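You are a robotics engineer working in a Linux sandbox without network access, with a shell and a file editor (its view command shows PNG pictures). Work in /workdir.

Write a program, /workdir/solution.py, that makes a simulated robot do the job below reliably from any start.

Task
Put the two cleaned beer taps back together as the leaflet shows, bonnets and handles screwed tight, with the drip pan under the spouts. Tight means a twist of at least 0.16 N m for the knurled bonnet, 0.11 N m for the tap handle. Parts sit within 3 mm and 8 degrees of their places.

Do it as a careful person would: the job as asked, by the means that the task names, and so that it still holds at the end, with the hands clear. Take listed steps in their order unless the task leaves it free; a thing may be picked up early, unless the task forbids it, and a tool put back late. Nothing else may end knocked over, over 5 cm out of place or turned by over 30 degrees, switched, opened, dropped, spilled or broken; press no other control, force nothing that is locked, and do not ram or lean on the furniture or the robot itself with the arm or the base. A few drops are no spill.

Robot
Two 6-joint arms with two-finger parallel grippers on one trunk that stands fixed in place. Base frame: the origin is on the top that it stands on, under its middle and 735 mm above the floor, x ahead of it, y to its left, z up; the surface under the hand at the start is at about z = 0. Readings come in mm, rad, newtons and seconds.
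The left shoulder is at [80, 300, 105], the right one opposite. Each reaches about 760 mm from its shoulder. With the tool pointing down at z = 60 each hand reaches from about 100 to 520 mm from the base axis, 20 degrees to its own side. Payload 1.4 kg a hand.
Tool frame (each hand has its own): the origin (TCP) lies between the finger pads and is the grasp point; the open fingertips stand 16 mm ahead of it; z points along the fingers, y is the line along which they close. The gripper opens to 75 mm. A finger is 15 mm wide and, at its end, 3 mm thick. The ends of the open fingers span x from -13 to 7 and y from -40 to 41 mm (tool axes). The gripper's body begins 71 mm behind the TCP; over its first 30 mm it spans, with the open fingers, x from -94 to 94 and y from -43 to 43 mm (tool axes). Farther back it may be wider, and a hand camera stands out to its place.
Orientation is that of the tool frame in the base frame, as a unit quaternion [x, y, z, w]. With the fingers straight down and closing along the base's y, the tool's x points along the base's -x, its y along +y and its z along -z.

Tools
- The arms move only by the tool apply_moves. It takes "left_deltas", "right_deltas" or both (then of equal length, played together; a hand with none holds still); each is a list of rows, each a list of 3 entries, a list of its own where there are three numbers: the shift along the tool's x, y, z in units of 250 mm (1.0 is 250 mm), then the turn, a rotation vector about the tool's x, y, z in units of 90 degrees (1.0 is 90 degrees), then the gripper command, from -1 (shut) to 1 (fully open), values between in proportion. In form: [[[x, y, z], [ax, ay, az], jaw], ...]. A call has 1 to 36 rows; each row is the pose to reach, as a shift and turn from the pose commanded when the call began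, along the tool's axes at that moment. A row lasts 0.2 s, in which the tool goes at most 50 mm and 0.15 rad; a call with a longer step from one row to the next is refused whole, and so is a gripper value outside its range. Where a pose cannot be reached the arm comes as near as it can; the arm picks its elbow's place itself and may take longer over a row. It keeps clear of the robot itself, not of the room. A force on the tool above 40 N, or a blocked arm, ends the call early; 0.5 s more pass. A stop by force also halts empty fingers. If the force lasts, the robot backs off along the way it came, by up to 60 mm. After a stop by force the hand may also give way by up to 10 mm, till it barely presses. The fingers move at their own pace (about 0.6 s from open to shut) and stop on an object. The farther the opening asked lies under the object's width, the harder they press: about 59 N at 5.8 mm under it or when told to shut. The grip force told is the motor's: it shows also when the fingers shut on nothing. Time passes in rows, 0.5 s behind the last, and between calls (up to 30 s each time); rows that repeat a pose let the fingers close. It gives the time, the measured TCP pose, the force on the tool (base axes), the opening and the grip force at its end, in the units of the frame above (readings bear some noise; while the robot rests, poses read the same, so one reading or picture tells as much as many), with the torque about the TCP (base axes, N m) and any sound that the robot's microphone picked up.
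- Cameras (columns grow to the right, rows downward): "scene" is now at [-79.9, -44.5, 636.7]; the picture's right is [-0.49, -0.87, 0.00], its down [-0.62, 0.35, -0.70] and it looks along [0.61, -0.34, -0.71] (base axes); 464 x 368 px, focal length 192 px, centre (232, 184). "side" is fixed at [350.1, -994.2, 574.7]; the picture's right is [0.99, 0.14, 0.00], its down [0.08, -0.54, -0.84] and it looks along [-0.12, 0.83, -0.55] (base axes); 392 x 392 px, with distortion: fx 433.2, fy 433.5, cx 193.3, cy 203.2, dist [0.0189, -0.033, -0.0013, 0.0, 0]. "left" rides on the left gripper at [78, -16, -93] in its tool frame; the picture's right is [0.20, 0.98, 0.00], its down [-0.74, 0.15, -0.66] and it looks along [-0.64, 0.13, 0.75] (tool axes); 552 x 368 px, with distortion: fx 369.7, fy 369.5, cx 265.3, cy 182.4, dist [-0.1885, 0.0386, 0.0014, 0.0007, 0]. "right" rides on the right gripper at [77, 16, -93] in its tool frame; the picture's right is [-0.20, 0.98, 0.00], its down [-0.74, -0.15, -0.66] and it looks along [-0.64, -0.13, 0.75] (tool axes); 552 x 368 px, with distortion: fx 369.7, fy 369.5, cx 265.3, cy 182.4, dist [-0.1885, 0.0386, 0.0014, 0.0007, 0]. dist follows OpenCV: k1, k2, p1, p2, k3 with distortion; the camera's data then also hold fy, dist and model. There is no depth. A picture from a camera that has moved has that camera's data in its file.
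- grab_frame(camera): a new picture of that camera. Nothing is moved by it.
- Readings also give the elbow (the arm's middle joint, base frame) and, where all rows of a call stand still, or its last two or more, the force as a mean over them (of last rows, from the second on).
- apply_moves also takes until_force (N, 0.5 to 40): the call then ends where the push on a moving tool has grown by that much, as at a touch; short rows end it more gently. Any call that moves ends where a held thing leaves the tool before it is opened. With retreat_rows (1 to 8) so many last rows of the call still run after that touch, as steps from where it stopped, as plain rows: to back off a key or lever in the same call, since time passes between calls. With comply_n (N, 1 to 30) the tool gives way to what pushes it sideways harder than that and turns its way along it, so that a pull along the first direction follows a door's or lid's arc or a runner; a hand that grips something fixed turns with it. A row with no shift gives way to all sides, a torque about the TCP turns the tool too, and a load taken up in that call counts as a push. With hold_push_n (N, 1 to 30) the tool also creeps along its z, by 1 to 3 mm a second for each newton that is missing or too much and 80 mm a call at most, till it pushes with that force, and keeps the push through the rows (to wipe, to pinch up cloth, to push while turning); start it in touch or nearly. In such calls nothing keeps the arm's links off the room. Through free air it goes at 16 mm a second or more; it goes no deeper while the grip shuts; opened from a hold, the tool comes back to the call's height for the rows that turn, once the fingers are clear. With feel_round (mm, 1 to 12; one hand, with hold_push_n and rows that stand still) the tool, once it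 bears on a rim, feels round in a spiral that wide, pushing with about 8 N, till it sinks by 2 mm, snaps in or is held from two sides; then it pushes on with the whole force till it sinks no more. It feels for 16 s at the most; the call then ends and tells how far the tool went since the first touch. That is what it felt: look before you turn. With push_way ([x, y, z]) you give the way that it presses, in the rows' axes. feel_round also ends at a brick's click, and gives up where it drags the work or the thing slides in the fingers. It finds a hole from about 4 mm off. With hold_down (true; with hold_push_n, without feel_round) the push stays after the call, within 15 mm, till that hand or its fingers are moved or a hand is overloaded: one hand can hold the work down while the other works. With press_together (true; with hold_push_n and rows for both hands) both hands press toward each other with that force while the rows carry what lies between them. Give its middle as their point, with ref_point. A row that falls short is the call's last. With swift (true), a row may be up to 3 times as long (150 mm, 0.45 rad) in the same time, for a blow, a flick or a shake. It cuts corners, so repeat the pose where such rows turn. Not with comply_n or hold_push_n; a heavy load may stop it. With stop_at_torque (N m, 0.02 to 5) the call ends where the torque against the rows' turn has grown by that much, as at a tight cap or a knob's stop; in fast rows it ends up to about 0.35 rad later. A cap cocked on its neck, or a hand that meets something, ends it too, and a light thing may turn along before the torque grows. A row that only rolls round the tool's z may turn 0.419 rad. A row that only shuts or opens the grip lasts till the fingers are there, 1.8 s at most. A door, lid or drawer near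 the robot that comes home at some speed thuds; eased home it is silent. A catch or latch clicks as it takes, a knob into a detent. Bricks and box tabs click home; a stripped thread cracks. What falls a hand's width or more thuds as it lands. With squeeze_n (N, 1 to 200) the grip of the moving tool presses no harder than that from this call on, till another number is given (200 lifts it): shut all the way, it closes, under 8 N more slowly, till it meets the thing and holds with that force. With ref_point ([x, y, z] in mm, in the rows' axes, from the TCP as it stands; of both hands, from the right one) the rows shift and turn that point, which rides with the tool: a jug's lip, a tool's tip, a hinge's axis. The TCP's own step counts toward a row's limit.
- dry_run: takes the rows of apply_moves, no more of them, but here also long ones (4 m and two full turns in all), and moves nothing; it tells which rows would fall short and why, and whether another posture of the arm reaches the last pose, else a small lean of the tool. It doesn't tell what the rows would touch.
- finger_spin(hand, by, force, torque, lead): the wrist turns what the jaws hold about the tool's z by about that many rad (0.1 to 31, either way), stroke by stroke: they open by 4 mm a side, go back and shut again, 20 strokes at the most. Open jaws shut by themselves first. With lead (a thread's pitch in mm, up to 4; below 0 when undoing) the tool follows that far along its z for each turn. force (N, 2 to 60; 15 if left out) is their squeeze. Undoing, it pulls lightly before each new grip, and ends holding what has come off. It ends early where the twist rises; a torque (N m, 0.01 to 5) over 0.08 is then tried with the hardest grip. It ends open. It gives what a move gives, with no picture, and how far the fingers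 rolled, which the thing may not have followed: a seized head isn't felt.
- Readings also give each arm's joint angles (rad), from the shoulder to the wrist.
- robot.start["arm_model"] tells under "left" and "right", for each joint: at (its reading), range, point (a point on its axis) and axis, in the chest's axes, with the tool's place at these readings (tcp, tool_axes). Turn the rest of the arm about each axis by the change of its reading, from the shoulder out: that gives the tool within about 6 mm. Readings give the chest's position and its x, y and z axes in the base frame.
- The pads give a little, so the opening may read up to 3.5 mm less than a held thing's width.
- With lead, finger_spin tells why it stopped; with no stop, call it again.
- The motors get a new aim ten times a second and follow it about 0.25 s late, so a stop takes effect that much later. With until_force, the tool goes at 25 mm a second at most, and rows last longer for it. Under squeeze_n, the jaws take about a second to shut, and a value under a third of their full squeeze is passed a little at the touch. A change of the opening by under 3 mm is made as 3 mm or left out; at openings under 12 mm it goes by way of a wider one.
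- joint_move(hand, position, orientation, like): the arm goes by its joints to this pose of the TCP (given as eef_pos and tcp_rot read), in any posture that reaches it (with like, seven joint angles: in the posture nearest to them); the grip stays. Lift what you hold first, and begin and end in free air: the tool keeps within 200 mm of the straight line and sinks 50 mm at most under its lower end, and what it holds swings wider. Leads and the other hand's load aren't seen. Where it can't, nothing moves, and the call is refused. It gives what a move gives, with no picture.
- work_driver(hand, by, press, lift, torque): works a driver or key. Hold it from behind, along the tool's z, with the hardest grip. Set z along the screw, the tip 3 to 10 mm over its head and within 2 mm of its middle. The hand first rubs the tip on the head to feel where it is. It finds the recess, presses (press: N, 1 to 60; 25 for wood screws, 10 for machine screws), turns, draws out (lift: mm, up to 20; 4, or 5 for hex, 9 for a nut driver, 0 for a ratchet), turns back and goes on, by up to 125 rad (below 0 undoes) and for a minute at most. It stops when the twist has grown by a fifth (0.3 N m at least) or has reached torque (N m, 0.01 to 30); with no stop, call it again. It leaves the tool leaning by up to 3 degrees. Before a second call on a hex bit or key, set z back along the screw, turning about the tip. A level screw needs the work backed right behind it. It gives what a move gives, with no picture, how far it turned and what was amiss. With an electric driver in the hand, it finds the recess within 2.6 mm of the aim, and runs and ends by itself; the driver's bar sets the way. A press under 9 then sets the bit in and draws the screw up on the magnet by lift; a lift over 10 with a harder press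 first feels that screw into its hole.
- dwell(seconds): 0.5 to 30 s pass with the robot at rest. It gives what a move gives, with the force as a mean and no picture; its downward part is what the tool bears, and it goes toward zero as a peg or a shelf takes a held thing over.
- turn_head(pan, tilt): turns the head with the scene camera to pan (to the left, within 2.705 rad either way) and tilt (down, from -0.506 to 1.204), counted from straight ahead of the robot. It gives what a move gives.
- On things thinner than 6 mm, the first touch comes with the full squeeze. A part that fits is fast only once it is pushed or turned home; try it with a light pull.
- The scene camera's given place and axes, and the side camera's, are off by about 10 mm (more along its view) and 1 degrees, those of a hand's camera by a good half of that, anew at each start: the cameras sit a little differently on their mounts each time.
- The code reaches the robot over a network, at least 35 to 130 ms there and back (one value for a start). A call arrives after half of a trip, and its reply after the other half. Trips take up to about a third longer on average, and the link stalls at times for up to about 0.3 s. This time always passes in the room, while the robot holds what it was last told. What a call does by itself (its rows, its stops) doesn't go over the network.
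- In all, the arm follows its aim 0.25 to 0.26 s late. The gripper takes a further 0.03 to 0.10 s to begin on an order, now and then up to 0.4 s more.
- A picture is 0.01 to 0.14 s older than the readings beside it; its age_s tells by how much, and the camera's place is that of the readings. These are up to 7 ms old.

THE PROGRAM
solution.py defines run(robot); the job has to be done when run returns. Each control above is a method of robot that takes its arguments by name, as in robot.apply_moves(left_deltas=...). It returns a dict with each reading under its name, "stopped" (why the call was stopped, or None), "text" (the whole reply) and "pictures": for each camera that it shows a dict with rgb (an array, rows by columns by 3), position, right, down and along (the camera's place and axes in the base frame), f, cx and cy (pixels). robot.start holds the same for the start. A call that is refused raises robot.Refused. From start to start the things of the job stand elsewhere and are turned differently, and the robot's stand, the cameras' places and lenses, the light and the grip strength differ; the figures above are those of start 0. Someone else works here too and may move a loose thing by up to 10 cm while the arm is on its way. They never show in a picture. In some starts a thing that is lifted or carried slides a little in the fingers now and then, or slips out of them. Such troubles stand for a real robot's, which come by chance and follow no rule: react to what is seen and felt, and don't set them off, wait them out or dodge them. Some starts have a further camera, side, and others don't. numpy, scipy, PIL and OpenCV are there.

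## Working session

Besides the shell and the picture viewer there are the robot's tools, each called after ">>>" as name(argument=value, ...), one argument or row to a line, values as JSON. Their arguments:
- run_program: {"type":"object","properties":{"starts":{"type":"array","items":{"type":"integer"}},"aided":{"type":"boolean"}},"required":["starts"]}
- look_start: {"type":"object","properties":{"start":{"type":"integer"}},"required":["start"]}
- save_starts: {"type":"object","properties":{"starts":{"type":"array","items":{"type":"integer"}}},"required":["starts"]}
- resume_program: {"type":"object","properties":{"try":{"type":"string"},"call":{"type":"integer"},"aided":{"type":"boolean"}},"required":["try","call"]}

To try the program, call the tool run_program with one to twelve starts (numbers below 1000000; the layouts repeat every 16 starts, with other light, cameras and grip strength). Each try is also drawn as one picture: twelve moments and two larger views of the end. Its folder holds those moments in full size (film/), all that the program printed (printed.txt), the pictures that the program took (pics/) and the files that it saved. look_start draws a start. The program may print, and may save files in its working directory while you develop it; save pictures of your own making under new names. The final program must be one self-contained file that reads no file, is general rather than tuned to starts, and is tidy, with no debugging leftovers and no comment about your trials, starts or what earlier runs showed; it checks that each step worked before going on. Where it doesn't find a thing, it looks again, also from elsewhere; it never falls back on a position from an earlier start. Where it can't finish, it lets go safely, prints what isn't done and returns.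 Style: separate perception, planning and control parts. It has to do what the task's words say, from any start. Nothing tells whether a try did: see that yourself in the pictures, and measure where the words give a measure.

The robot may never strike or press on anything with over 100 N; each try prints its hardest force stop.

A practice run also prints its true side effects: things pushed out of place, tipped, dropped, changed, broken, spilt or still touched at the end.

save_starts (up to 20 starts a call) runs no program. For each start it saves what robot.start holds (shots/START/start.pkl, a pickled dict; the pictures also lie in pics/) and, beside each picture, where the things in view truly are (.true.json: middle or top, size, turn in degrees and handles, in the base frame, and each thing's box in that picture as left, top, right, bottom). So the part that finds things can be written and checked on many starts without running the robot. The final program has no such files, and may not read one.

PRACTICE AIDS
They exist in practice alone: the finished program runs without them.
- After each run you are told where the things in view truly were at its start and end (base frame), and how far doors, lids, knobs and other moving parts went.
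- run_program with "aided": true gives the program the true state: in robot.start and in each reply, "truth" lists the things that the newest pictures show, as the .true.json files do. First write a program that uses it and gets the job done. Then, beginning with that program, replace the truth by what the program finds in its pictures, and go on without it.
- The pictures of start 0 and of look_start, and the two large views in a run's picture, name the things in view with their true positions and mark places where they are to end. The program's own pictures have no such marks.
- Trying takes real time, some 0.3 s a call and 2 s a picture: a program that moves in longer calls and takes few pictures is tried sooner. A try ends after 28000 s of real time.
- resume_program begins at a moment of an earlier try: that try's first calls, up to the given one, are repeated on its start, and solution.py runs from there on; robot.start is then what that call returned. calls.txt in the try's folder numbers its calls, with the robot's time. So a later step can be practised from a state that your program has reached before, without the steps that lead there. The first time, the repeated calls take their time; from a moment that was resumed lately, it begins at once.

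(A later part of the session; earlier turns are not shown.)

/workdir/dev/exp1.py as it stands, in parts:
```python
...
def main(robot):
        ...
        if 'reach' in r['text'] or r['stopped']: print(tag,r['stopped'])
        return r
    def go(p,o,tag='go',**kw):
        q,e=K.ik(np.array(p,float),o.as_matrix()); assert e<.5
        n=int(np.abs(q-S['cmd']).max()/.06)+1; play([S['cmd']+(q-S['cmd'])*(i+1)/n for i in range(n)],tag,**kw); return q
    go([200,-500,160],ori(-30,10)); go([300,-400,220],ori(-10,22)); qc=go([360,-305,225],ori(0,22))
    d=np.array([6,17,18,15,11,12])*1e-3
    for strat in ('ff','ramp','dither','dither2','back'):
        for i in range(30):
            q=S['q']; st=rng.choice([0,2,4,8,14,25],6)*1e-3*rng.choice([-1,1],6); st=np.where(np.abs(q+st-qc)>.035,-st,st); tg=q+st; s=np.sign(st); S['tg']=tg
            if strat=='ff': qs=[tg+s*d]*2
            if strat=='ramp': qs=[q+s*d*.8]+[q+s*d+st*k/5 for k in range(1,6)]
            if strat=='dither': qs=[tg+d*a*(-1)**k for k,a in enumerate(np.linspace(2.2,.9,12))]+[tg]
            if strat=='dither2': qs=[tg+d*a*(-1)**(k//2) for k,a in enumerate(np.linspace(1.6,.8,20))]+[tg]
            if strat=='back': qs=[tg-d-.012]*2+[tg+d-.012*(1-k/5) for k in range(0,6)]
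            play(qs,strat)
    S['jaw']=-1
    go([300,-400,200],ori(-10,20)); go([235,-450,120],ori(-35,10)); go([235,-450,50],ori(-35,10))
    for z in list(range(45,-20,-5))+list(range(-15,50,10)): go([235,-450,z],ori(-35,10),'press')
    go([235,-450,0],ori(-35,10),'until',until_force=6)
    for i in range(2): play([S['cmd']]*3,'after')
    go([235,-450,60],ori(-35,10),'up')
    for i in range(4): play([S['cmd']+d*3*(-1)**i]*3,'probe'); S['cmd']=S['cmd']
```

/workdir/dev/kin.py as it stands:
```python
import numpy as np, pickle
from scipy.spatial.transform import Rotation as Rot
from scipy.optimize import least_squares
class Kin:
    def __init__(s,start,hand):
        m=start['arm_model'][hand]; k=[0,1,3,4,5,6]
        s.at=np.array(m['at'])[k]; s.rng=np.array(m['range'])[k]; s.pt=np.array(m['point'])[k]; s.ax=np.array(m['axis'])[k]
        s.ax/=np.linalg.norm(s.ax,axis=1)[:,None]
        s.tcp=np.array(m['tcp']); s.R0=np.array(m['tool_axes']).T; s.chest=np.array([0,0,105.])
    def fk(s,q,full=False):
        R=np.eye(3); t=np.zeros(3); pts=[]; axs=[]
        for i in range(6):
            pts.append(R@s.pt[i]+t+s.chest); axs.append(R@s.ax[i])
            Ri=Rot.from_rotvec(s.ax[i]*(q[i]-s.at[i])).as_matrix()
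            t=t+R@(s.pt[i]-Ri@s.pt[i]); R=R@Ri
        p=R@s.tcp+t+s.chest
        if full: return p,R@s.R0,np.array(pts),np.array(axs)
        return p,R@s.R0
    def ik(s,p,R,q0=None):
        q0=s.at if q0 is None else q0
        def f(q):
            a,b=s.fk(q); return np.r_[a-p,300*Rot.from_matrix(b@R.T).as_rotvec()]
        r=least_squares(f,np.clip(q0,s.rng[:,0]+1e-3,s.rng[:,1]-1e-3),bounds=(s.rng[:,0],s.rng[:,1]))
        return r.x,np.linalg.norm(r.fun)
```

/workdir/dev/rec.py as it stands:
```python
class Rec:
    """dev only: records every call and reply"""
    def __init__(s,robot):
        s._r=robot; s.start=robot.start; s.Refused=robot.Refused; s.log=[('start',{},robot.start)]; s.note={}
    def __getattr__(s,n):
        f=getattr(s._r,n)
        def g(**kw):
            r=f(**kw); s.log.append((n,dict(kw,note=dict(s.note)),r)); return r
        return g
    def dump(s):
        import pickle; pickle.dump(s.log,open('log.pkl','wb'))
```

```bash
cd /workdir; cat > dev/an2.py <<'EOF'
import sys,glob; sys.path.insert(0,'dev')
from kin import *
np.set_printoptions(precision=1,suppress=True,linewidth=200); I=[0,1,3,4,5,6]
for run in sorted(glob.glob('runs/007*')):
    log=pickle.load(open(run+'/log.pkl','rb')); print(run); K=Kin(log[0][2],'right')
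    for strat in ('ff','ramp','dither','dither2','back'):
        M=[(kw['note'],np.array(r['right_joint angles'])[I]) for n,kw,r in log[1:] if kw['note']['tag']==strat]
        E=np.array([q-n['tg'] for n,q in M])*1e3; St=np.array([n['tg']-n['q0'] for n,q in M])*1e3
        print(strat,'mean',E.mean(0),'std',E.std(0))
        if strat in('ff','ramp'):
            for a in (2,4,8,14,25): print('   ',a,np.array([np.mean((E[:,j]*np.sign(St[:,j]))[np.abs(np.abs(St[:,j])-a)<.5]) for j in range(6)]),np.array([np.std((E[:,j]*np.sign(St[:,j]))[np.abs(np.abs(St[:,j])-a)<.5]) for j in range(6)]))
    if run[-1]=='2':
      for n,kw,r in log[1:]:
        if kw['note']['tag'] in ('press','until','after','up','probe'):
            c=kw['note']['qs'][-1]; print(kw['note']['tag'],K.fk(c)[0],r['right_eef_pos'],r['right_ft_force'],(c-np.array(r['right_joint angles'])[I])*1e3,r['stopped'])
EOF
python3 dev/an2.py 2>/dev/null
```

```text
runs/007_start2
ff mean [ 0.1  2.   1.4  0.5 -0.4  0.7] std [3.  3.  4.8 2.7 2.2 2.9]
    2 [2.2 1.  3.4 0.  2.5 2.3] [2.5 3.  4.1 2.3 2.5 2.1]
    4 [ 1.  -4.   4.9 -0.2  3.  -0.5] [2.6 0.  4.8 1.1 1.6 2.1]
    8 [0.  2.  5.5 0.2 0.4 1.7] [0.  2.9 2.5 4.1 1.2 2.4]
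    14 [-0.8 -0.2  2.3 -2.7  0.4  1.3] [3.3 1.9 3.1 2.6 3.3 3.2]
    25 [-1.1  3.8  2.   0.3  0.4  1. ] [3.9 4.3 4.5 1.9 1.5 2. ]
ramp mean [0.9 1.7 1.4 0.1 0.8 0.6] std [1.9 3.1 4.2 3.  2.4 3. ]
    2 [0.4 2.9 1.7 1.3 3.2 4. ] [1.4 3.9 2.2 3.4 1.3 2.3]
    4 [-0.4  0.7  1.6  0.8  2.3  3.2] [2.6 4.5 4.2 1.3 1.2 3.1]
    8 [-0.   1.3  4.  -0.4 -2.  -1.6] [1.9 0.9 2.1 1.6 0.  2.3]
    14 [ 1.8 -2.3  3.  -1.5  0.8 -1.4] [2.  3.  1.6 3.4 2.8 1.2]
    25 [-0.8 -1.8  3.3 -6.  -0.8  0.5] [1.5 3.3 5.2 0.  1.7 1.5]
dither mean nan std nan
dither2 mean nan std nan
back mean nan std nan
runs/007_start7
ff mean [-0.7  0.4  3.7 -0.8 -0.5 -0.3] std [3.  3.5 5.3 3.2 2.  3.3]
    2 [3.  1.4 0.4 3.2 1.  0.8] [0.  1.7 4.6 4.  1.  2.3]
    4 [0.6 4.  3.7 1.8 0.7 2.5] [1.4 0.  4.2 4.  1.9 3.5]
    8 [ 0.   3.   3.5 -1.5 -2.2  0.6] [1.  3.3 2.5 1.4 1.9 1.9]
    14 [-1.   1.8 -1.3 -1.5 -0.8  1.9] [3.9 3.  8.3 2.2 2.1 3.7]
    25 [-1.9  4.  -0.7 -2.7 -2.  -1. ] [3.9 2.4 9.  1.3 0.6 0. ]
ramp mean [-0.8  1.9  1.9 -0.1 -0.1 -0.5] std [2.5 3.4 4.5 2.9 2.6 3.2]
    2 [1.4 3.4 4.5 2.3 0.2 5. ] [2.2 4.4 4.2 2.1 1.3 2.5]
    4 [-1.1 -0.3  2.7  2.8 -0.   3.5] [2.  1.2 4.7 2.2 1.7 1.6]
    8 [-1.   4.   1.2  0.  -6.   1.2] [2.2 0.  2.9 1.1 0.  1.2]
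    14 [-1.5  0.5  1.5  0.7 -1.   2.6] [3.4 1.8 3.2 3.8 2.2 0.5]
    25 [-1.8 -2.8  2.9 -2.  -3.8  3.5] [1.3 3.7 4.9 1.  1.3 2.5]
dither mean nan std nan
dither2 mean nan std nan
back mean nan std nan
```

```bash
cd /workdir; python3 - <<'EOF'
s=open('dev/exp1.py').read()
s=s.replace("for strat in ('ff','ramp','dither','dither2','back'):","ph=np.array([1,1,-1,1,-1,1])\n    for strat in ('dither','dither2','dither3','back'):").replace("range(30)","range(24)")
s=s.replace("tg+d*a*(-1)**k for k,a in enumerate(np.linspace(2.2,.9,12))]+[tg]","tg+ph*d*a*(-1)**k for k,a in enumerate(np.linspace(2.2,.9,12))]+[tg]\n            if strat=='dither3': qs=[tg+ph*d*a*(-1)**k for k,a in enumerate(np.linspace(2.0,.7,30))]+[tg]")
s=s.replace("tg+d*a*(-1)**(k//2)","tg+ph*d*a*(-1)**(k//2)").replace("qs=[tg-d-.012]*2+[tg+d-.012*(1-k/5) for k in range(0,6)]","qs=[tg-ph*(d+.012)]*2+[tg+ph*(d-.012*(1-k/3)) for k in range(0,4)]").replace("d*3*(-1)**i","ph*d*2*(-1)**i")
open('dev/exp1.py','w').write(s)
s=open('dev/an2.py').read().replace("007*","008*").replace("('ff','ramp','dither','dither2','back')","('dither','dither2','dither3','back')")
open('dev/an2.py','w').write(s)
EOF
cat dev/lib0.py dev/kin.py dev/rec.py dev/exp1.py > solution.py
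```

```text
(no output)
```

>>> run_program(
  starts=[2,7],
  aided=true,
)

```text
start 2: the program ran to its end; ended at 441 s after 130 calls; force stops 0; side effects: none; picture: runs/008_start2/film.png
truly, at the start (base frame, mm): tap lever middle [355.0, -100.0, 42.0], turned -90.0 degrees; bearing ring middle [280.0, -35.0, 20.0], turned -90.0 degrees; tap seal middle [280.0, -420.0, 19.0], turned -90.0 degrees; tap lever middle [355.0, -420.0, 42.0], turned 0.0 degrees; bearing ring middle [280.0, -485.0, 20.0], turned -90.0 degrees; drip pan middle [350.0, -570.0, 18.0], turned 0.0 degrees; knurled bonnet middle [360.0, -20.0, 19.0], turned -90.0 degrees; tap handle middle [440.0, -60.0, 53.0], turned -90.0 degrees; knurled bonnet middle [360.0, -500.0, 19.0], turned -90.0 degrees; tap handle middle [440.0, -460.0, 53.0], turned -90.0 degrees; wash basket middle [355.0, 302.0, 50.0], turned 0.0 degrees; tap board middle [350.0, -260.0, 13.0], turned -90.0 degrees; tap stand middle [380.0, -260.0, 77.0], turned -90.0 degrees; tap leaflet middle [656.0, 5.0, 133.0], turned -90.0 degrees; small wooden bin middle [425.0, -790.0, 38.0], turned -90.0 degrees
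truly, at the end (base frame, mm): tap lever middle [355.0, -100.0, 42.0], turned -90.0 degrees; bearing ring middle [280.0, -35.0, 20.0], turned -90.0 degrees; tap seal middle [280.0, -420.0, 19.0], turned -90.0 degrees; tap lever middle [355.0, -420.0, 42.0], turned 0.0 degrees; bearing ring middle [280.0, -485.0, 20.0], turned -90.0 degrees; drip pan middle [350.0, -570.0, 18.0], turned 0.0 degrees; knurled bonnet middle [360.0, -20.0, 19.0], turned -90.0 degrees; tap handle middle [440.0, -60.0, 53.0], turned -90.0 degrees; knurled bonnet middle [360.0, -500.0, 19.0], turned -90.0 degrees; tap handle middle [440.0, -460.0, 53.0], turned -90.0 degrees; wash basket middle [355.0, 302.0, 50.0], turned 0.0 degrees; tap board middle [350.0, -260.0, 13.0], turned -90.0 degrees; tap stand middle [380.0, -260.0, 77.0], turned -90.0 degrees; tap leaflet middle [656.0, 5.0, 133.0], turned -90.0 degrees; small wooden bin middle [425.0, -790.0, 38.0], turned -90.0 degrees
until stopped in row 4 (right hand): the force on the tool changed by as much as was asked; the commanded pose now lies on the row's line, as far along as the tool got
real 279.8143718242645

start 7: the program ran to its end; ended at 442 s after 130 calls; force stops 0; side effects: none; picture: runs/008_start7/film.png
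truly, at the start (base frame, mm): tap seal middle [280.0, -100.0, 19.0], turned -90.0 degrees; tap lever middle [355.0, -100.0, 42.0], turned -90.0 degrees; bearing ring middle [280.0, -35.0, 20.0], turned -90.0 degrees; tap seal middle [280.0, -420.0, 19.0], turned -90.0 degrees; tap lever middle [355.0, -420.0, 42.0], turned 0.0 degrees; bearing ring middle [280.0, -485.0, 20.0], turned -90.0 degrees; drip pan middle [350.0, -570.0, 18.0], turned 0.0 degrees; knurled bonnet middle [360.0, -20.0, 19.0], turned -90.0 degrees; tap handle middle [440.0, -60.0, 53.0], turned -90.0 degrees; knurled bonnet middle [360.0, -500.0, 19.0], turned -90.0 degrees; tap handle middle [440.0, -460.0, 53.0], turned -90.0 degrees; wash basket middle [355.0, 302.0, 50.0], turned 0.0 degrees; tap board middle [350.0, -260.0, 13.0], turned -90.0 degrees; tap stand middle [380.0, -260.0, 77.0], turned -90.0 degrees; small wooden bin middle [425.0, -790.0, 38.0], turned -90.0 degrees; tap leaflet middle [636.0, 2.0, 133.0], turned -90.0 degrees
truly, at the end (base frame, mm): tap seal middle [280.0, -100.0, 19.0], turned -90.0 degrees; tap lever middle [355.0, -100.0, 42.0], turned -90.0 degrees; bearing ring middle [280.0, -35.0, 20.0], turned -90.0 degrees; tap seal middle [280.0, -420.0, 19.0], turned -90.0 degrees; tap lever middle [355.0, -420.0, 42.0], turned 0.0 degrees; bearing ring middle [280.0, -485.0, 20.0], turned -90.0 degrees; drip pan middle [350.0, -570.0, 18.0], turned 0.0 degrees; knurled bonnet middle [360.0, -20.0, 19.0], turned -90.0 degrees; tap handle middle [440.0, -60.0, 53.0], turned -90.0 degrees; knurled bonnet middle [360.0, -500.0, 19.0], turned -90.0 degrees; tap handle middle [440.0, -460.0, 53.0], turned -90.0 degrees; wash basket middle [355.0, 302.0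, 50.0], turned 0.0 degrees; tap board middle [350.0, -260.0, 13.0], turned -90.0 degrees; tap stand middle [380.0, -260.0, 77.0], turned -90.0 degrees; tap leaflet middle [636.0, 2.0, 133.0], turned -90.0 degrees; small wooden bin middle [425.0, -790.0, 38.0], turned -90.0 degrees
until stopped in row 4 (right hand): the force on the tool changed by as much as was asked; the commanded pose now lies on the row's line, as far along as the tool got
real 276.8373529911041
```

```bash
cd /workdir; python3 dev/an2.py 2>/dev/null
```

```text
runs/008_start2
dither mean [ 1.   4.6 -0.1  1.5  0.4  0.9] std [2.4 4.3 3.4 4.1 2.6 4.3]
dither2 mean [0.9 1.7 3.7 0.8 0.  0.7] std [1.5 1.1 2.3 1.5 1.1 2.4]
dither3 mean [ 0.4  2.6  2.9  2.2 -0.2  0.8] std [1.9 3.7 3.8 3.1 2.4 3. ]
back mean [ 0.3  2.5  3.6  0.4 -0.8 -0.6] std [2.1 3.  4.3 3.2 2.3 2. ]
press [ 235. -450.   45.] [236.7, -449.4, 51.2] [0.5, 0.7, 4.1] [ -2.8  11.8  16.7 -20.8   6.8  10.4] None
press [ 235. -450.   40.] [237.0, -450.1, 46.3] [0.5, 0.0, 4.5] [ -2.8   9.5  17.7 -20.5   6.8  10.4] None
press [ 235. -450.   35.] [236.6, -449.8, 41.1] [-0.2, 0.4, 3.1] [ -0.8  13.7  15.4 -21.3   6.8  10.4] None
press [ 235. -450.   30.] [235.9, -449.6, 36.1] [0.3, 0.0, 3.6] [ -0.8  14.3  13.8 -20.3   6.8  10.4] None
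press [ 235. -450.   25.] [236.5, -450.3, 31.0] [0.3, 0.2, 3.5] [ -0.8  11.4  15.8 -19.5   6.8  10.4] None
press [ 235. -450.   20.] [237.1, -450.7, 27.0] [0.4, 0.3, 6.8] [ -0.8  13.   18.6 -22.9   6.8  10.4] None
press [ 235. -450.   15.] [237.3, -450.5, 26.8] [0.3, -0.2, 10.7] [ -0.8  21.2  32.  -43.4   6.8  10.4] None
press [ 235. -450.   10.] [237.4, -450.3, 26.6] [0.2, -0.5, 14.5] [ -2.8  30.8  44.1 -66.2   6.8   8.4] None
press [ 235. -450.    5.] [237.1, -450.7, 26.4] [1.2, -0.5, 19.3] [ -0.8  42.   54.8 -86.1   6.8  10.4] None
press [ 235. -450.   -0.] [237.2, -450.6, 26.1] [-0.9, 0.8, 23.8] [  -0.8   56.6   63.2 -105.1    6.8   10.4] None
press [ 235. -450.   -5.] [235.7, -450.0, 23.8] [-1.4, 0.4, 27.4] [   0.2   63.9   68.3 -123.4    6.8   10.4] None
press [ 235. -450.  -10.] [234.7, -448.8, 22.2] [-2.4, 1.3, 31.9] [  -0.8   74.6   75.  -144.8    6.8    8.4] None
press [ 235. -450.  -15.] [234.8, -448.7, 21.9] [-2.9, 0.7, 35.5] [  -0.8   84.9   86.3 -167.4    6.8    8.4] None
press [ 235. -450.  -15.] [234.8, -448.7, 21.9] [-1.5, 2.3, 35.7] [  -0.8   84.9   86.3 -167.4    6.8    8.4] None
press [ 235. -450.   -5.] [236.1, -449.6, 23.5] [-1.6, 0.4, 27.6] [  -0.8   62.9   67.3 -121.4    6.8    8.4] None
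press [ 235. -450.    5.] [236.8, -450.9, 26.2] [-0.5, 1.0, 19.4] [  0.2  53.   45.8 -77.1   4.8   7.4] None
press [ 235. -450.   15.] [236.9, -450.6, 26.6] [-2.0, 2.4, 11.5] [ -0.8  33.2  20.  -33.4   4.8   7.4] None
press [ 235. -450.   25.] [236.8, -450.6, 27.1] [-1.6, 2.5, 1.0] [-0.8 17.4 -5.2  9.5  4.8  7.4] None
press [ 235. -450.   35.] [233.4, -447.1, 29.8] [-2.7, 1.8, -2.7] [ -2.8   1.7 -23.6  19.7   4.8   5.4] None
press [ 235. -450.   45.] [234.1, -446.8, 36.8] [-1.3, 0.5, -3.2] [ -4.8 -11.2 -25.3  24.2   4.8   5.4] None
until [ 235. -450.   -0.] [236.2, -449.5, 27.1] [0.2, 1.5, 2.8] [  -0.8   52.6   70.2 -119.1    6.8    7.4] stopped in row 4 (right hand): the force on the tool changed by as much as was asked; the commanded pose now lies on the row's line, as far along as the tool got
after [ 235. -450.   -0.] [236.2, -449.5, 27.1] [-1.0, 0.6, 1.6] [  -0.8   52.6   70.2 -119.1    6.8    7.4] None
after [ 235. -450.   -0.] [236.2, -449.5, 27.1] [1.1, -0.2, 1.7] [  -0.8   52.6   70.2 -119.1    6.8    7.4] None
up [ 235. -450.   60.] [236.8, -450.0, 78.6] [-0.7, 0.7, -3.4] [ -2.8   3.6  72.9 -84.7   4.8   3.4] None
probe [ 241.4 -445.6   61.6] [238.7, -447.7, 86.7] [-5.3, 2.7, -3.5] [   4.2   24.6   80.9 -101.7  -13.2    8.4] None
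probe [ 235. -450.   60.] [237.3, -450.0, 87.3] [4.9, -2.5, 2.3] [   0.2   -0.4  109.9 -124.7    6.8   -4.6] None
probe [ 241.4 -445.6   61.6] [237.8, -447.1, 85.6] [-4.0, 3.6, -3.5] [   7.2   24.6   75.9 -101.7   -8.2   12.4] None
probe [ 235. -450.   60.] [237.3, -449.6, 86.5] [6.2, -3.9, 2.4] [   0.2   -2.4  109.9 -125.7    8.8   -8.6] None
runs/008_start7
dither mean [ 1.3  5.4 -1.   1.9  0.5  1.5] std [2.9 4.6 3.2 4.  4.1 2.9]
dither2 mean [0.9 2.4 2.3 1.  0.7 0.8] std [1.3 1.2 2.6 1.6 1.5 1.9]
dither3 mean [1.2 3.6 1.6 2.3 1.1 2.4] std [2.3 3.8 3.4 2.5 4.3 1.8]
back mean [-0.1  1.5  4.   0.5  1.7  3.5] std [2.1 2.5 3.4 2.5 1.8 2. ]
```

```bash
cd /workdir && ls dev runs tmp && wc -l dev/*.py
```

```text
dev:
an1.py
an2.py
exp1.py
g1.py
g2.py
g3.py
g4.py
g5.py
kin.py
lib0.py
mont.py
rec.py
v0.py
view.py

runs:
002_start1
003_start0
004_start1
005_start1
005_start2
005_start4
006_start1
007_start2
007_start7
008_start2
008_start7

tmp:
a.png
g1.pkl
g2.pkl
g3.pkl
m.png
   23 dev/an1.py
   15 dev/an2.py
   38 dev/exp1.py
   11 dev/g1.py
   38 dev/g2.py
   10 dev/g3.py
   21 dev/g4.py
   36 dev/g5.py
   24 dev/kin.py
   23 dev/lib0.py
   14 dev/mont.py
   11 dev/rec.py
  161 dev/v0.py
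   17 dev/view.py
  442 total
```

```bash
cd /workdir && cat dev/lib0.py dev/kin.py dev/rec.py dev/view.py dev/mont.py
```

```text
import numpy as np, cv2, pickle, time
from scipy.spatial.transform import Rotation as Rot
DOWN = Rot.from_quat([0,1,0,0])
def ori(yaw=0,pitch=0,roll=0):
    return Rot.from_euler('z',yaw,degrees=True)*Rot.from_euler('y',-pitch,degrees=True)*Rot.from_euler('x',roll,degrees=True)*DOWN
class Arm:
    def __init__(s,robot,hand):
        s.r=robot; s.h=hand; s.last=robot.start
        s.p=np.array(robot.start[hand+'_eef_pos']); s.R=Rot.from_quat(robot.start[hand+'_tcp_rot']); s.jaw=1.0
    def go(s,p,R=None,jaw=None,step=30,hold=1,**kw):
        p=np.array(p,float); R=s.R if R is None else R
        if jaw is not None: s.jaw=jaw
        d=s.R.inv().apply(p-s.p); w=(s.R.inv()*R).as_rotvec()
        n=int(max(1,np.ceil(np.linalg.norm(d)/step),np.ceil(np.linalg.norm(w)/0.14)))
        rows=[[list(d*(i/n)/250),list(w*(i/n)/(np.pi/2)),s.jaw] for i in range(1,n+1)]
        rows+= [rows[-1]]*hold
        s.last=s.r.apply_moves(**{s.h+'_deltas':rows},**kw)
        s.p=p; s.R=R
        return s.last
    def show(s,tag=''):
        l=s.last; h=s.h
        e=(Rot.from_quat(l[h+'_tcp_rot'])*s.R.inv()).as_rotvec(degrees=True)
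        print(tag,'t',l['clock'],'cmd',np.round(s.p,1),'err',np.round(np.array(l[h+'_eef_pos'])-s.p,1),'rot',np.round(e,2),'F',l[h+'_ft_force'],'T',l[h+'_torque'],'op',l[h+'_opening'],l[h+'_finger_force'],l['stopped'],list(l.get('pictures',{})))
import numpy as np, pickle
from scipy.spatial.transform import Rotation as Rot
from scipy.optimize import least_squares
class Kin:
    def __init__(s,start,hand):
        m=start['arm_model'][hand]; k=[0,1,3,4,5,6]
        s.at=np.array(m['at'])[k]; s.rng=np.array(m['range'])[k]; s.pt=np.array(m['point'])[k]; s.ax=np.array(m['axis'])[k]
        s.ax/=np.linalg.norm(s.ax,axis=1)[:,None]
        s.tcp=np.array(m['tcp']); s.R0=np.array(m['tool_axes']).T; s.chest=np.array([0,0,105.])
    def fk(s,q,full=False):
        R=np.eye(3); t=np.zeros(3); pts=[]; axs=[]
        for i in range(6):
            pts.append(R@s.pt[i]+t+s.chest); axs.append(R@s.ax[i])
            Ri=Rot.from_rotvec(s.ax[i]*(q[i]-s.at[i])).as_matrix()
            t=t+R@(s.pt[i]-Ri@s.pt[i]); R=R@Ri
        p=R@s.tcp+t+s.chest
        if full: return p,R@s.R0,np.array(pts),np.array(axs)
        return p,R@s.R0
    def ik(s,p,R,q0=None):
        q0=s.at if q0 is None else q0
        def f(q):
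            a,b=s.fk(q); return np.r_[a-p,300*Rot.from_matrix(b@R.T).as_rotvec()]
        r=least_squares(f,np.clip(q0,s.rng[:,0]+1e-3,s.rng[:,1]-1e-3),bounds=(s.rng[:,0],s.rng[:,1]))
        return r.x,np.linalg.norm(r.fun)
class Rec:
    """dev only: records every call and reply"""
    def __init__(s,robot):
        s._r=robot; s.start=robot.start; s.Refused=robot.Refused; s.log=[('start',{},robot.start)]; s.note={}
    def __getattr__(s,n):
        f=getattr(s._r,n)
        def g(**kw):
            r=f(**kw); s.log.append((n,dict(kw,note=dict(s.note)),r)); return r
        return g
    def dump(s):
        import pickle; pickle.dump(s.log,open('log.pkl','wb'))
import sys,pickle,cv2,numpy as np
sys.path.insert(0,'dev')
from mont import mont
def frames(run,cam='right'):
    log=pickle.load(open(f'runs/{run}/log.pkl','rb')); out=[]; last=log[0][2]
    for i,(n,kw,r) in enumerate(log):
        if 'right_eef_pos' in r: last=r
        if cam in r.get('pictures',{}): out.append(dict(i=i,pic=r['pictures'][cam],read=last,truth=r.get('truth'),note=kw.get('note')))
    return out
def bgr(f,flip=True):
    im=f['pic']['rgb'][:,:,::-1]
    return (im[::-1,::-1] if flip else im).copy()
if __name__=='__main__':
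    F=frames(sys.argv[1]); idx=eval(sys.argv[4]); ims=[]
    for k in idx:
        im=bgr(F[k]); cv2.putText(im,f"{k}/{F[k]['i']}",(5,30),0,1,(0,255,0),2); ims.append(im)
    mont(ims,int(sys.argv[2]),float(sys.argv[3]))
import sys,cv2,numpy as np,glob,os
def mont(files,cols=3,scale=1.0,out='tmp/m.png'):
    ims=[]
    for f in files:
        im=cv2.imread(f) if isinstance(f,str) else f
        im=cv2.resize(im,None,fx=scale,fy=scale,interpolation=cv2.INTER_CUBIC if scale>1 else cv2.INTER_AREA)
        if isinstance(f,str): cv2.putText(im,os.path.basename(f)[:-4],(5,15),0,0.5,(0,255,0),1)
        ims.append(im)
    H=max(i.shape[0] for i in ims);W=max(i.shape[1] for i in ims)
    ims=[cv2.copyMakeBorder(i,0,H-i.shape[0],0,W-i.shape[1],0) for i in ims]
    while len(ims)%cols: ims.append(np.zeros_like(ims[0]))
    cv2.imwrite(out,np.vstack([np.hstack(ims[i:i+cols]) for i in range(0,len(ims),cols)]))
if __name__=='__main__':
    mont(sys.argv[3:],int(sys.argv[1]),float(sys.argv[2]))
```

```bash
cd /workdir && cat dev/v0.py
```

```text
"""offline geometry measurement"""
import sys; sys.path.insert(0,'dev')
import numpy as np, cv2, pickle
from scipy.spatial.transform import Rotation as Rot
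from view import frames,bgr,mont
np.set_printoptions(precision=2,suppress=True,linewidth=200)
def T(R=np.eye(3),t=(0,0,0)):
    M=np.eye(4); M[:3,:3]=R; M[:3,3]=t; return M
def exp6(v): return T(Rot.from_rotvec(v[3:]).as_matrix(),v[:3])
def ap(M,X): return X@M[:3,:3].T+M[:3,3]
inv=np.linalg.inv
def campose(p): return T(Rot.from_matrix(np.array([p['right'],p['down'],p['along']]).T).as_matrix(),p['position'])
def proj(p,X):
    z=np.maximum(X[:,2],1); x=X[:,0]/z; y=X[:,1]/z; r2=np.minimum(x*x+y*y,2); k1,k2,p1,p2,k3=p['dist']
    g=1+r2*(k1+r2*(k2+r2*k3))
    return np.c_[p['f']*(x*g+2*p1*x*y+p2*(r2+2*x*x))+p['cx'],p['fy']*(y*g+p1*(r2+2*y*y)+2*p2*x*y)+p['cy']]
def rays(p,uv):
    K=np.array([[p['f'],0,p['cx']],[0,p['fy'],p['cy']],[0,0,1]])
    n=cv2.undistortPointsIter(np.array(uv,float).reshape(-1,1,2),K,p['dist'],None,None,(3,30,1e-9)).reshape(-1,2); return np.c_[n,np.ones(len(n))]
AX={'z':np.eye(3),'x':np.array([[0,0,1],[1,0,0],[0,1,0.]]),'y':np.array([[0,1,0],[0,0,1],[1,0,0.]])}
def lathe(prof,o=(0,0,0),ax='z',rings=None,sides=None):
    prof=np.array(prof,float); n=len(prof)
    return dict(k='l',M=T(AX[ax],o),p=prof,rings=range(n) if rings is None else rings,sides=range(n-1) if sides is None else sides)
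def box(lo,hi,edges=True): return dict(k='b',lo=np.array(lo,float),hi=np.array(hi,float),edges=edges)
BE=[(a,np.array([(c>>0)&1,(c>>1)&1])) for a in range(3) for c in range(4)]
def point(e,d):
    """d: (N,3) descriptors -> points"""
    if e['k']=='l':
        s=d[:,0]; r=np.interp(s,np.arange(len(e['p'])),e['p'][:,0]); h=np.interp(s,np.arange(len(e['p'])),e['p'][:,1])
        return ap(e['M'],np.c_[r*np.cos(d[:,1]),r*np.sin(d[:,1]),h])
    return e['lo']+d*(e['hi']-e['lo'])
def sample(e,eye,step):
    D=[];D2=[]
    if e['k']=='l':
        c=ap(inv(e['M']),eye[None])[0]; rho=np.hypot(*c[:2]); az=np.arctan2(c[1],c[0]); P=e['p']
        for i in e['rings']:
            n=int(2*np.pi*P[i,0]/step)
            if n<6: continue
            a=np.arange(n)*2*np.pi/n; d=np.c_[np.full(n,i),a,0*a]; D.append(d); D2.append(d+[0,.01,0])
        for i in e['sides']:
            dr,dh=P[i+1]-P[i]
            if dh<=0: continue
            k=dr/dh; cs=(P[i,0]+k*(c[2]-P[i,1]))/rho
            if abs(cs)>=1: continue
            n=max(1,int(dh/step)); s=i+(np.arange(n)+.5)/n
            for sg in (1,-1):
                d=np.c_[s,np.full(n,az+sg*np.arccos(cs)),0*s]; D.append(d); D2.append(d+[.001,0,0])
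    elif e['edges']:
        for a,c in BE:
            n=int((e['hi']-e['lo'])[a]/step)
            if n<2 or (e['edges']=='top' and (a==2 or c[1]==0)): continue
            d=np.zeros((n,3)); d[:,a]=(np.arange(n)+.5)/n; d[:,[k for k in range(3) if k!=a]]=c; D.append(d); d2=d.copy(); d2[:,a]+=.001; D2.append(d2)
    if not D: return np.zeros((0,3)),np.zeros((0,3))
    return np.vstack(D),np.vstack(D2)
def hidden(e,X,eye):
    if e['k']=='b':
        d=eye-X; d[np.abs(d)<1e-9]=1e-9; a=(e['lo']+.05-X)/d; b=(e['hi']-.05-X)/d
        t0=np.minimum(a,b).max(1); t1=np.maximum(a,b).min(1); return (t1>np.maximum(t0,0))&(t0<1)
    Mi=inv(e['M']); X=ap(Mi,X); d=ap(Mi,eye[None])-X; L=np.linalg.norm(d,axis=1); d=d/L[:,None]; hit=np.zeros(len(X),bool); P=e['p']
    for i in range(len(P)-1):
        (r0,h0),(r1,h1)=P[i],P[i+1]
        with np.errstate(all='ignore'):
            if h0==h1:
                t=(h0-X[:,2])/d[:,2]; r=np.hypot(X[:,0]+t*d[:,0],X[:,1]+t*d[:,1]); hit|=(t>.4)&(t<L)&(r>min(r0,r1))&(r<max(r0,r1)); continue
            k=(r1-r0)/(h1-h0); w=r0-.03*np.sign(h1-h0)+k*(X[:,2]-h0); v=k*d[:,2]
            a=d[:,0]**2+d[:,1]**2-v*v; b=X[:,0]*d[:,0]+X[:,1]*d[:,1]-w*v; c=X[:,0]**2+X[:,1]**2-w*w; s=np.sqrt(b*b-a*c)
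            for t in ((-b+s)/a,(-b-s)/a):
                h=X[:,2]+t*d[:,2]; hit|=(t>.4)&(t<L)&(h>min(h0,h1))&(h<max(h0,h1))
    return hit
G0=dict(sealR=9,sealr=6,pegR=7.5,ringR=9,ringr=4.7,holdR=12,holdH=16,stemR=4,ballR=8.5,ballZ=19,bonR=17,bonr=5.2,knR=17.5,
  ferR=8,ferH=10,hR0=8.5,hR1=13.5,hZ1=76,hR2=11,hZ2=85,plateH=8,railX0=-80,railX1=-24,railY=77,railW=3,railH=6,
  neckX=-12,neckY=42.5,neckR=13,neckZ=136,rimr=11,boreR=9.5,neckZ0=110,barX=50,barZ=100,barR=19,barL=70,colR=16,spX=-50,spR=6.5,spZ0=62,spZ1=80,bodyR=13,bodyZ=100,panW=1.5,foot=3)
def shapes(g):
    g=type('G',(),g); S={}
    S['seal']=[lathe([(g.sealR,8),(g.sealR,12),(g.sealr,12),(g.sealr,8)],rings=[0,1,2]),lathe([(g.pegR,0),(g.pegR,8),(0,8)],rings=[0])]
    S['ring']=[lathe([(g.ringR,8),(g.ringR,14),(g.ringr,14),(g.ringr,8)],rings=[0,1,2]),lathe([(g.pegR,0),(g.pegR,8),(0,8)],rings=[0])]
    S['lever']=[lathe([(g.holdR,0),(g.holdR,g.holdH),(0,g.holdH)]),lathe([(g.ballR,g.holdH),(g.ballR,g.ballZ+2),(g.stemR,g.ballZ+7),(g.stemR,64),(0,64)],rings=[],sides=[2])]
    S['bonnet']=[lathe([(g.knR,0),(g.knR,14),(g.bonR,14),(g.bonR,20),(g.bonr,20),(g.bonr,16)],rings=[0,3,4])]
    S['handle']=[lathe([(g.ferR,0),(g.ferR,g.ferH),(g.hR0,g.ferH),(g.hR1,g.hZ1),(g.hR2,g.hZ2),(0,87)],rings=[0,2],sides=[0,2])]
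    S['board']=[box((-150,-360,-9),(150,360,0),'top')]
    S['pan']=[box((-75,-25,0),(75,25,18))]
    h=g.plateH
    st=[box((-85,-105,g.foot),(85,105,h)),box((g.railX1,-g.railY-g.railW,h),(g.railX1+g.railW,g.railY+g.railW,h+g.railH)),
        lathe([(0,-g.barL),(g.barR,-g.barL),(g.barR,g.barL),(0,g.barL)],(g.barX,0,g.barZ),'y',rings=[]),lathe([(g.colR,h),(g.colR,g.barZ)],(g.barX,0,0),rings=[0])]
    for s in (1,-1):
        ys=sorted([s*g.railY,s*(g.railY+g.railW)])
        st+=[box((g.railX0,ys[0],h),(g.railX1,ys[1],h+g.railH)),
             lathe([(g.neckR,g.neckZ0),(g.neckR,g.neckZ),(g.rimr,g.neckZ),(g.boreR,g.neckZ-1.5),(g.boreR,g.neckZ-14),(0,g.neckZ-14)],(g.neckX,s*g.neckY,0),rings=[1,2,3]),
             lathe([(g.spR,g.spZ0),(g.spR,g.spZ1)],(g.spX,s*g.neckY,0),rings=[0]),
             lathe([(0,g.spX),(8,g.spX),(8,g.neckX-20),(g.bodyR,g.neckX-10),(g.bodyR,g.barX-28),(17,g.barX-28),(17,g.barX)],(0,s*g.neckY,g.bodyZ),'x',rings=[],sides=[])]
    S['stand']=st
    return S
def layout(truth):
    O=[('board',T(t=(350,-260,9))),('pan',T(t=(350,-570,9)))]
    for n,ps in (('seal',[(280,-100),(280,-420)]),('ring',[(280,-35),(280,-485)]),('lever',[(355,-100),(355,-420)]),('bonnet',[(360,-20),(360,-500)]),('handle',[(440,-60),(440,-460)])):
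        O+=[(n,T(t=(*p,9))) for p in ps]
    return O+[('stand',T(t=(380,-260,9)))]
def visible(S,O,p,C,mask=None,px=4):
    out=[]; eye=C[:3,3]; Ci=inv(C); H,W=p['rgb'].shape[:2]
    for oi,(n,M) in enumerate(O):
        el=ap(inv(M),eye[None])[0]
        for ei,e in enumerate(S[n]):
            cen=e['M'][:3,3]+e['M'][:3,2]*e['p'][:,1].mean() if e['k']=='l' else (e['lo']+e['hi'])/2
            d,d2=sample(e,el,px*(2.5 if e['k']=='b' else 1)*np.linalg.norm(cen-el)/p['f'])
            if not len(d): continue
            X=ap(M,point(e,d)); Xc=ap(Ci,X); u=proj(p,Xc); t=proj(p,ap(Ci@M,point(e,d2)))-u
            ok=(Xc[:,2]>20)&(np.hypot(Xc[:,0],Xc[:,1])<1.2*Xc[:,2])&(u[:,0]>3)&(u[:,0]<W-4)&(u[:,1]>3)&(u[:,1]<H-4)
            if mask is not None: ok[ok]&=mask[u[ok,1].astype(int),u[ok,0].astype(int)]==0
            if ok.any(): t=t/np.linalg.norm(t,axis=1)[:,None]; out.append((np.full(ok.sum(),oi),np.full(ok.sum(),ei),d[ok],X[ok],u[ok],np.c_[t[ok,1],-t[ok,0]]))
    oi,ei,d,X,u,n=[np.concatenate(a) for a in zip(*out)]
    h=np.zeros(len(X),bool)
    for nm,M in O:
        Mi=inv(M)
        for e in S[nm]: h|=hidden(e,ap(Mi,X),ap(Mi,eye[None])[0])
    return [a[~h] for a in (oi,ei,d,X,u,n)]
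def profiles(img,u,n,L,st=.5):
    d=np.arange(-L-1,L+1.01,st); t=np.c_[-n[:,1],n[:,0]]; acc=0
    for k in (-1,0,1):
        P=(u+k*t)[:,None]+d[None,:,None]*n[:,None]; acc=acc+cv2.remap(img,P[...,0].astype('f4'),P[...,1].astype('f4'),cv2.INTER_CUBIC,borderMode=cv2.BORDER_REPLICATE)
    k=int(round(1/st)); g=np.linalg.norm(acc[:,2*k:]-acc[:,:-2*k],axis=2)/6
    return d[k:-k],g
def peaks(d,g,thr=2.0):
    a,b,c=g[:,:-2],g[:,1:-1],g[:,2:]; pk=(b>a)&(b>=c)&(b>thr)
    with np.errstate(all='ignore'): pos=d[1:-1]+np.where(pk,.5*(a-c)/(a-2*b+c),0)*(d[1]-d[0])
    return pos,np.where(pk,b/(b+8),0)
def pick(pos,s,at,sig):
    w=s*np.exp(-.5*((pos-at[:,None])/sig)**2); tot=w.sum(1); return (w*pos).sum(1)/np.maximum(tot,1e-12),tot/(tot+.15)
def fingermask(F):
    st=np.array([cv2.GaussianBlur(f['pic']['rgb'],(0,0),1).max(2) for f in F]); m=(np.percentile(st,90,axis=0)<95)
    m[:120]=0; m=m.astype(np.uint8)
    cv2.fillPoly(m,[np.array([[400,300],[470,270],[552,340],[552,368],[400,368]]),np.array([[0,368],[90,280],[150,368]])],1)
    return cv2.dilate(cv2.morphologyEx(m,cv2.MORPH_OPEN,np.ones((3,3))),np.ones((9,9)))
def jac(p,Xc,n):
    u0=proj(p,Xc); A=np.stack([((proj(p,Xc+.01*e)-u0)*n).sum(1)/.01 for e in np.eye(3)],1)
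    return A,-np.c_[A,np.cross(Xc,A)]
def fitcam(S,O,p,C,mask,use,sigs,prior=(3,.03)):
    img=cv2.GaussianBlur(p['rgb'].astype('f4'),(0,0),.6); C0=C; W=np.diag([1/prior[0]**2]*3+[1/prior[1]**2]*3); tot=np.zeros(6)
    for sg in sigs:
        oi,ei,d,X,u,n=visible(S,O,p,C,mask); k=np.array([use(O[o][0],e) for o,e in zip(oi,ei)]); X,u,n=X[k],u[k],n[k]
        pos,s=peaks(*profiles(img,u,n,int(3*sg+2))); A,J=jac(p,ap(inv(C),X),n); x=np.zeros(6)
        for it in range(8):
            m,w=pick(pos,s,J@x,sg); w=w/(4*sg*sg); x=np.linalg.solve(J.T@(J*w[:,None])+W,J.T@(w*m)-W@tot)
        C=C@exp6(x); tot+=x
    return C,(pick(pos,s,J@x,.8)[1]).mean(),len(u)
def coarse(S,O,p,C,mask,use,rng=40,roll=8):
    im=cv2.GaussianBlur(p['rgb'].astype('f4'),(0,0),1.5); gx=cv2.Sobel(im,-1,1,0)/8; gy=cv2.Sobel(im,-1,0,1)/8; maps=[]
    for k in range(8):
        a=k*np.pi/8; g=np.linalg.norm(gx*np.cos(a)+gy*np.sin(a),axis=2); o=np.linalg.norm(-gx*np.sin(a)+gy*np.cos(a),axis=2); g=np.maximum(g-o,0); g=g/(g+4); g[mask>0]=.1; maps.append(cv2.copyMakeBorder(g,80,80,80,80,0,value=.1))
    maps=np.array(maps); oi,ei,d,X,u,n=visible(S,O,p,C,None,6); k=np.array([use(O[o][0],e) for o,e in zip(oi,ei)]); X,n=X[k],n[k]; best=(-1,)
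    b=np.round(np.arctan2(n[:,1],n[:,0])/(np.pi/8)).astype(int)%8; Xc=ap(inv(C),X); sh=np.mgrid[-8:9:2,-8:9:2].reshape(2,-1).T
    for rx in np.arange(-rng,rng+1,16)/370:
      for ry in np.arange(-rng,rng+1,16)/370:
        for rz in np.radians(np.arange(-roll,roll+.1,1)):
            E=exp6(np.array([0,0,0,rx,ry,rz])); v=np.clip(proj(p,ap(inv(E),Xc)).round().astype(int),-70,[620,436])+80
            sc=maps[b,v[:,1]+sh[:,1:],v[:,0]+sh[:,:1]].mean(1); j=sc.argmax()
            if sc[j]>best[0]: best=(sc[j],E@exp6(np.array([0,0,0,sh[j,1]/360,-sh[j,0]/360,0])))
    return C@best[1]
def draw(S,O,p,C,mask=None,s=2):
    im=cv2.resize(p['rgb'][:,:,::-1],None,fx=s,fy=s,interpolation=cv2.INTER_CUBIC)
    for v in visible(S,O,p,C,mask)[4]: cv2.circle(im,tuple(((v+.5)*s*4-2).astype(int).tolist()),3,(0,255,0),-1,cv2.LINE_AA,2)
    return im[::-1,::-1].copy()
```

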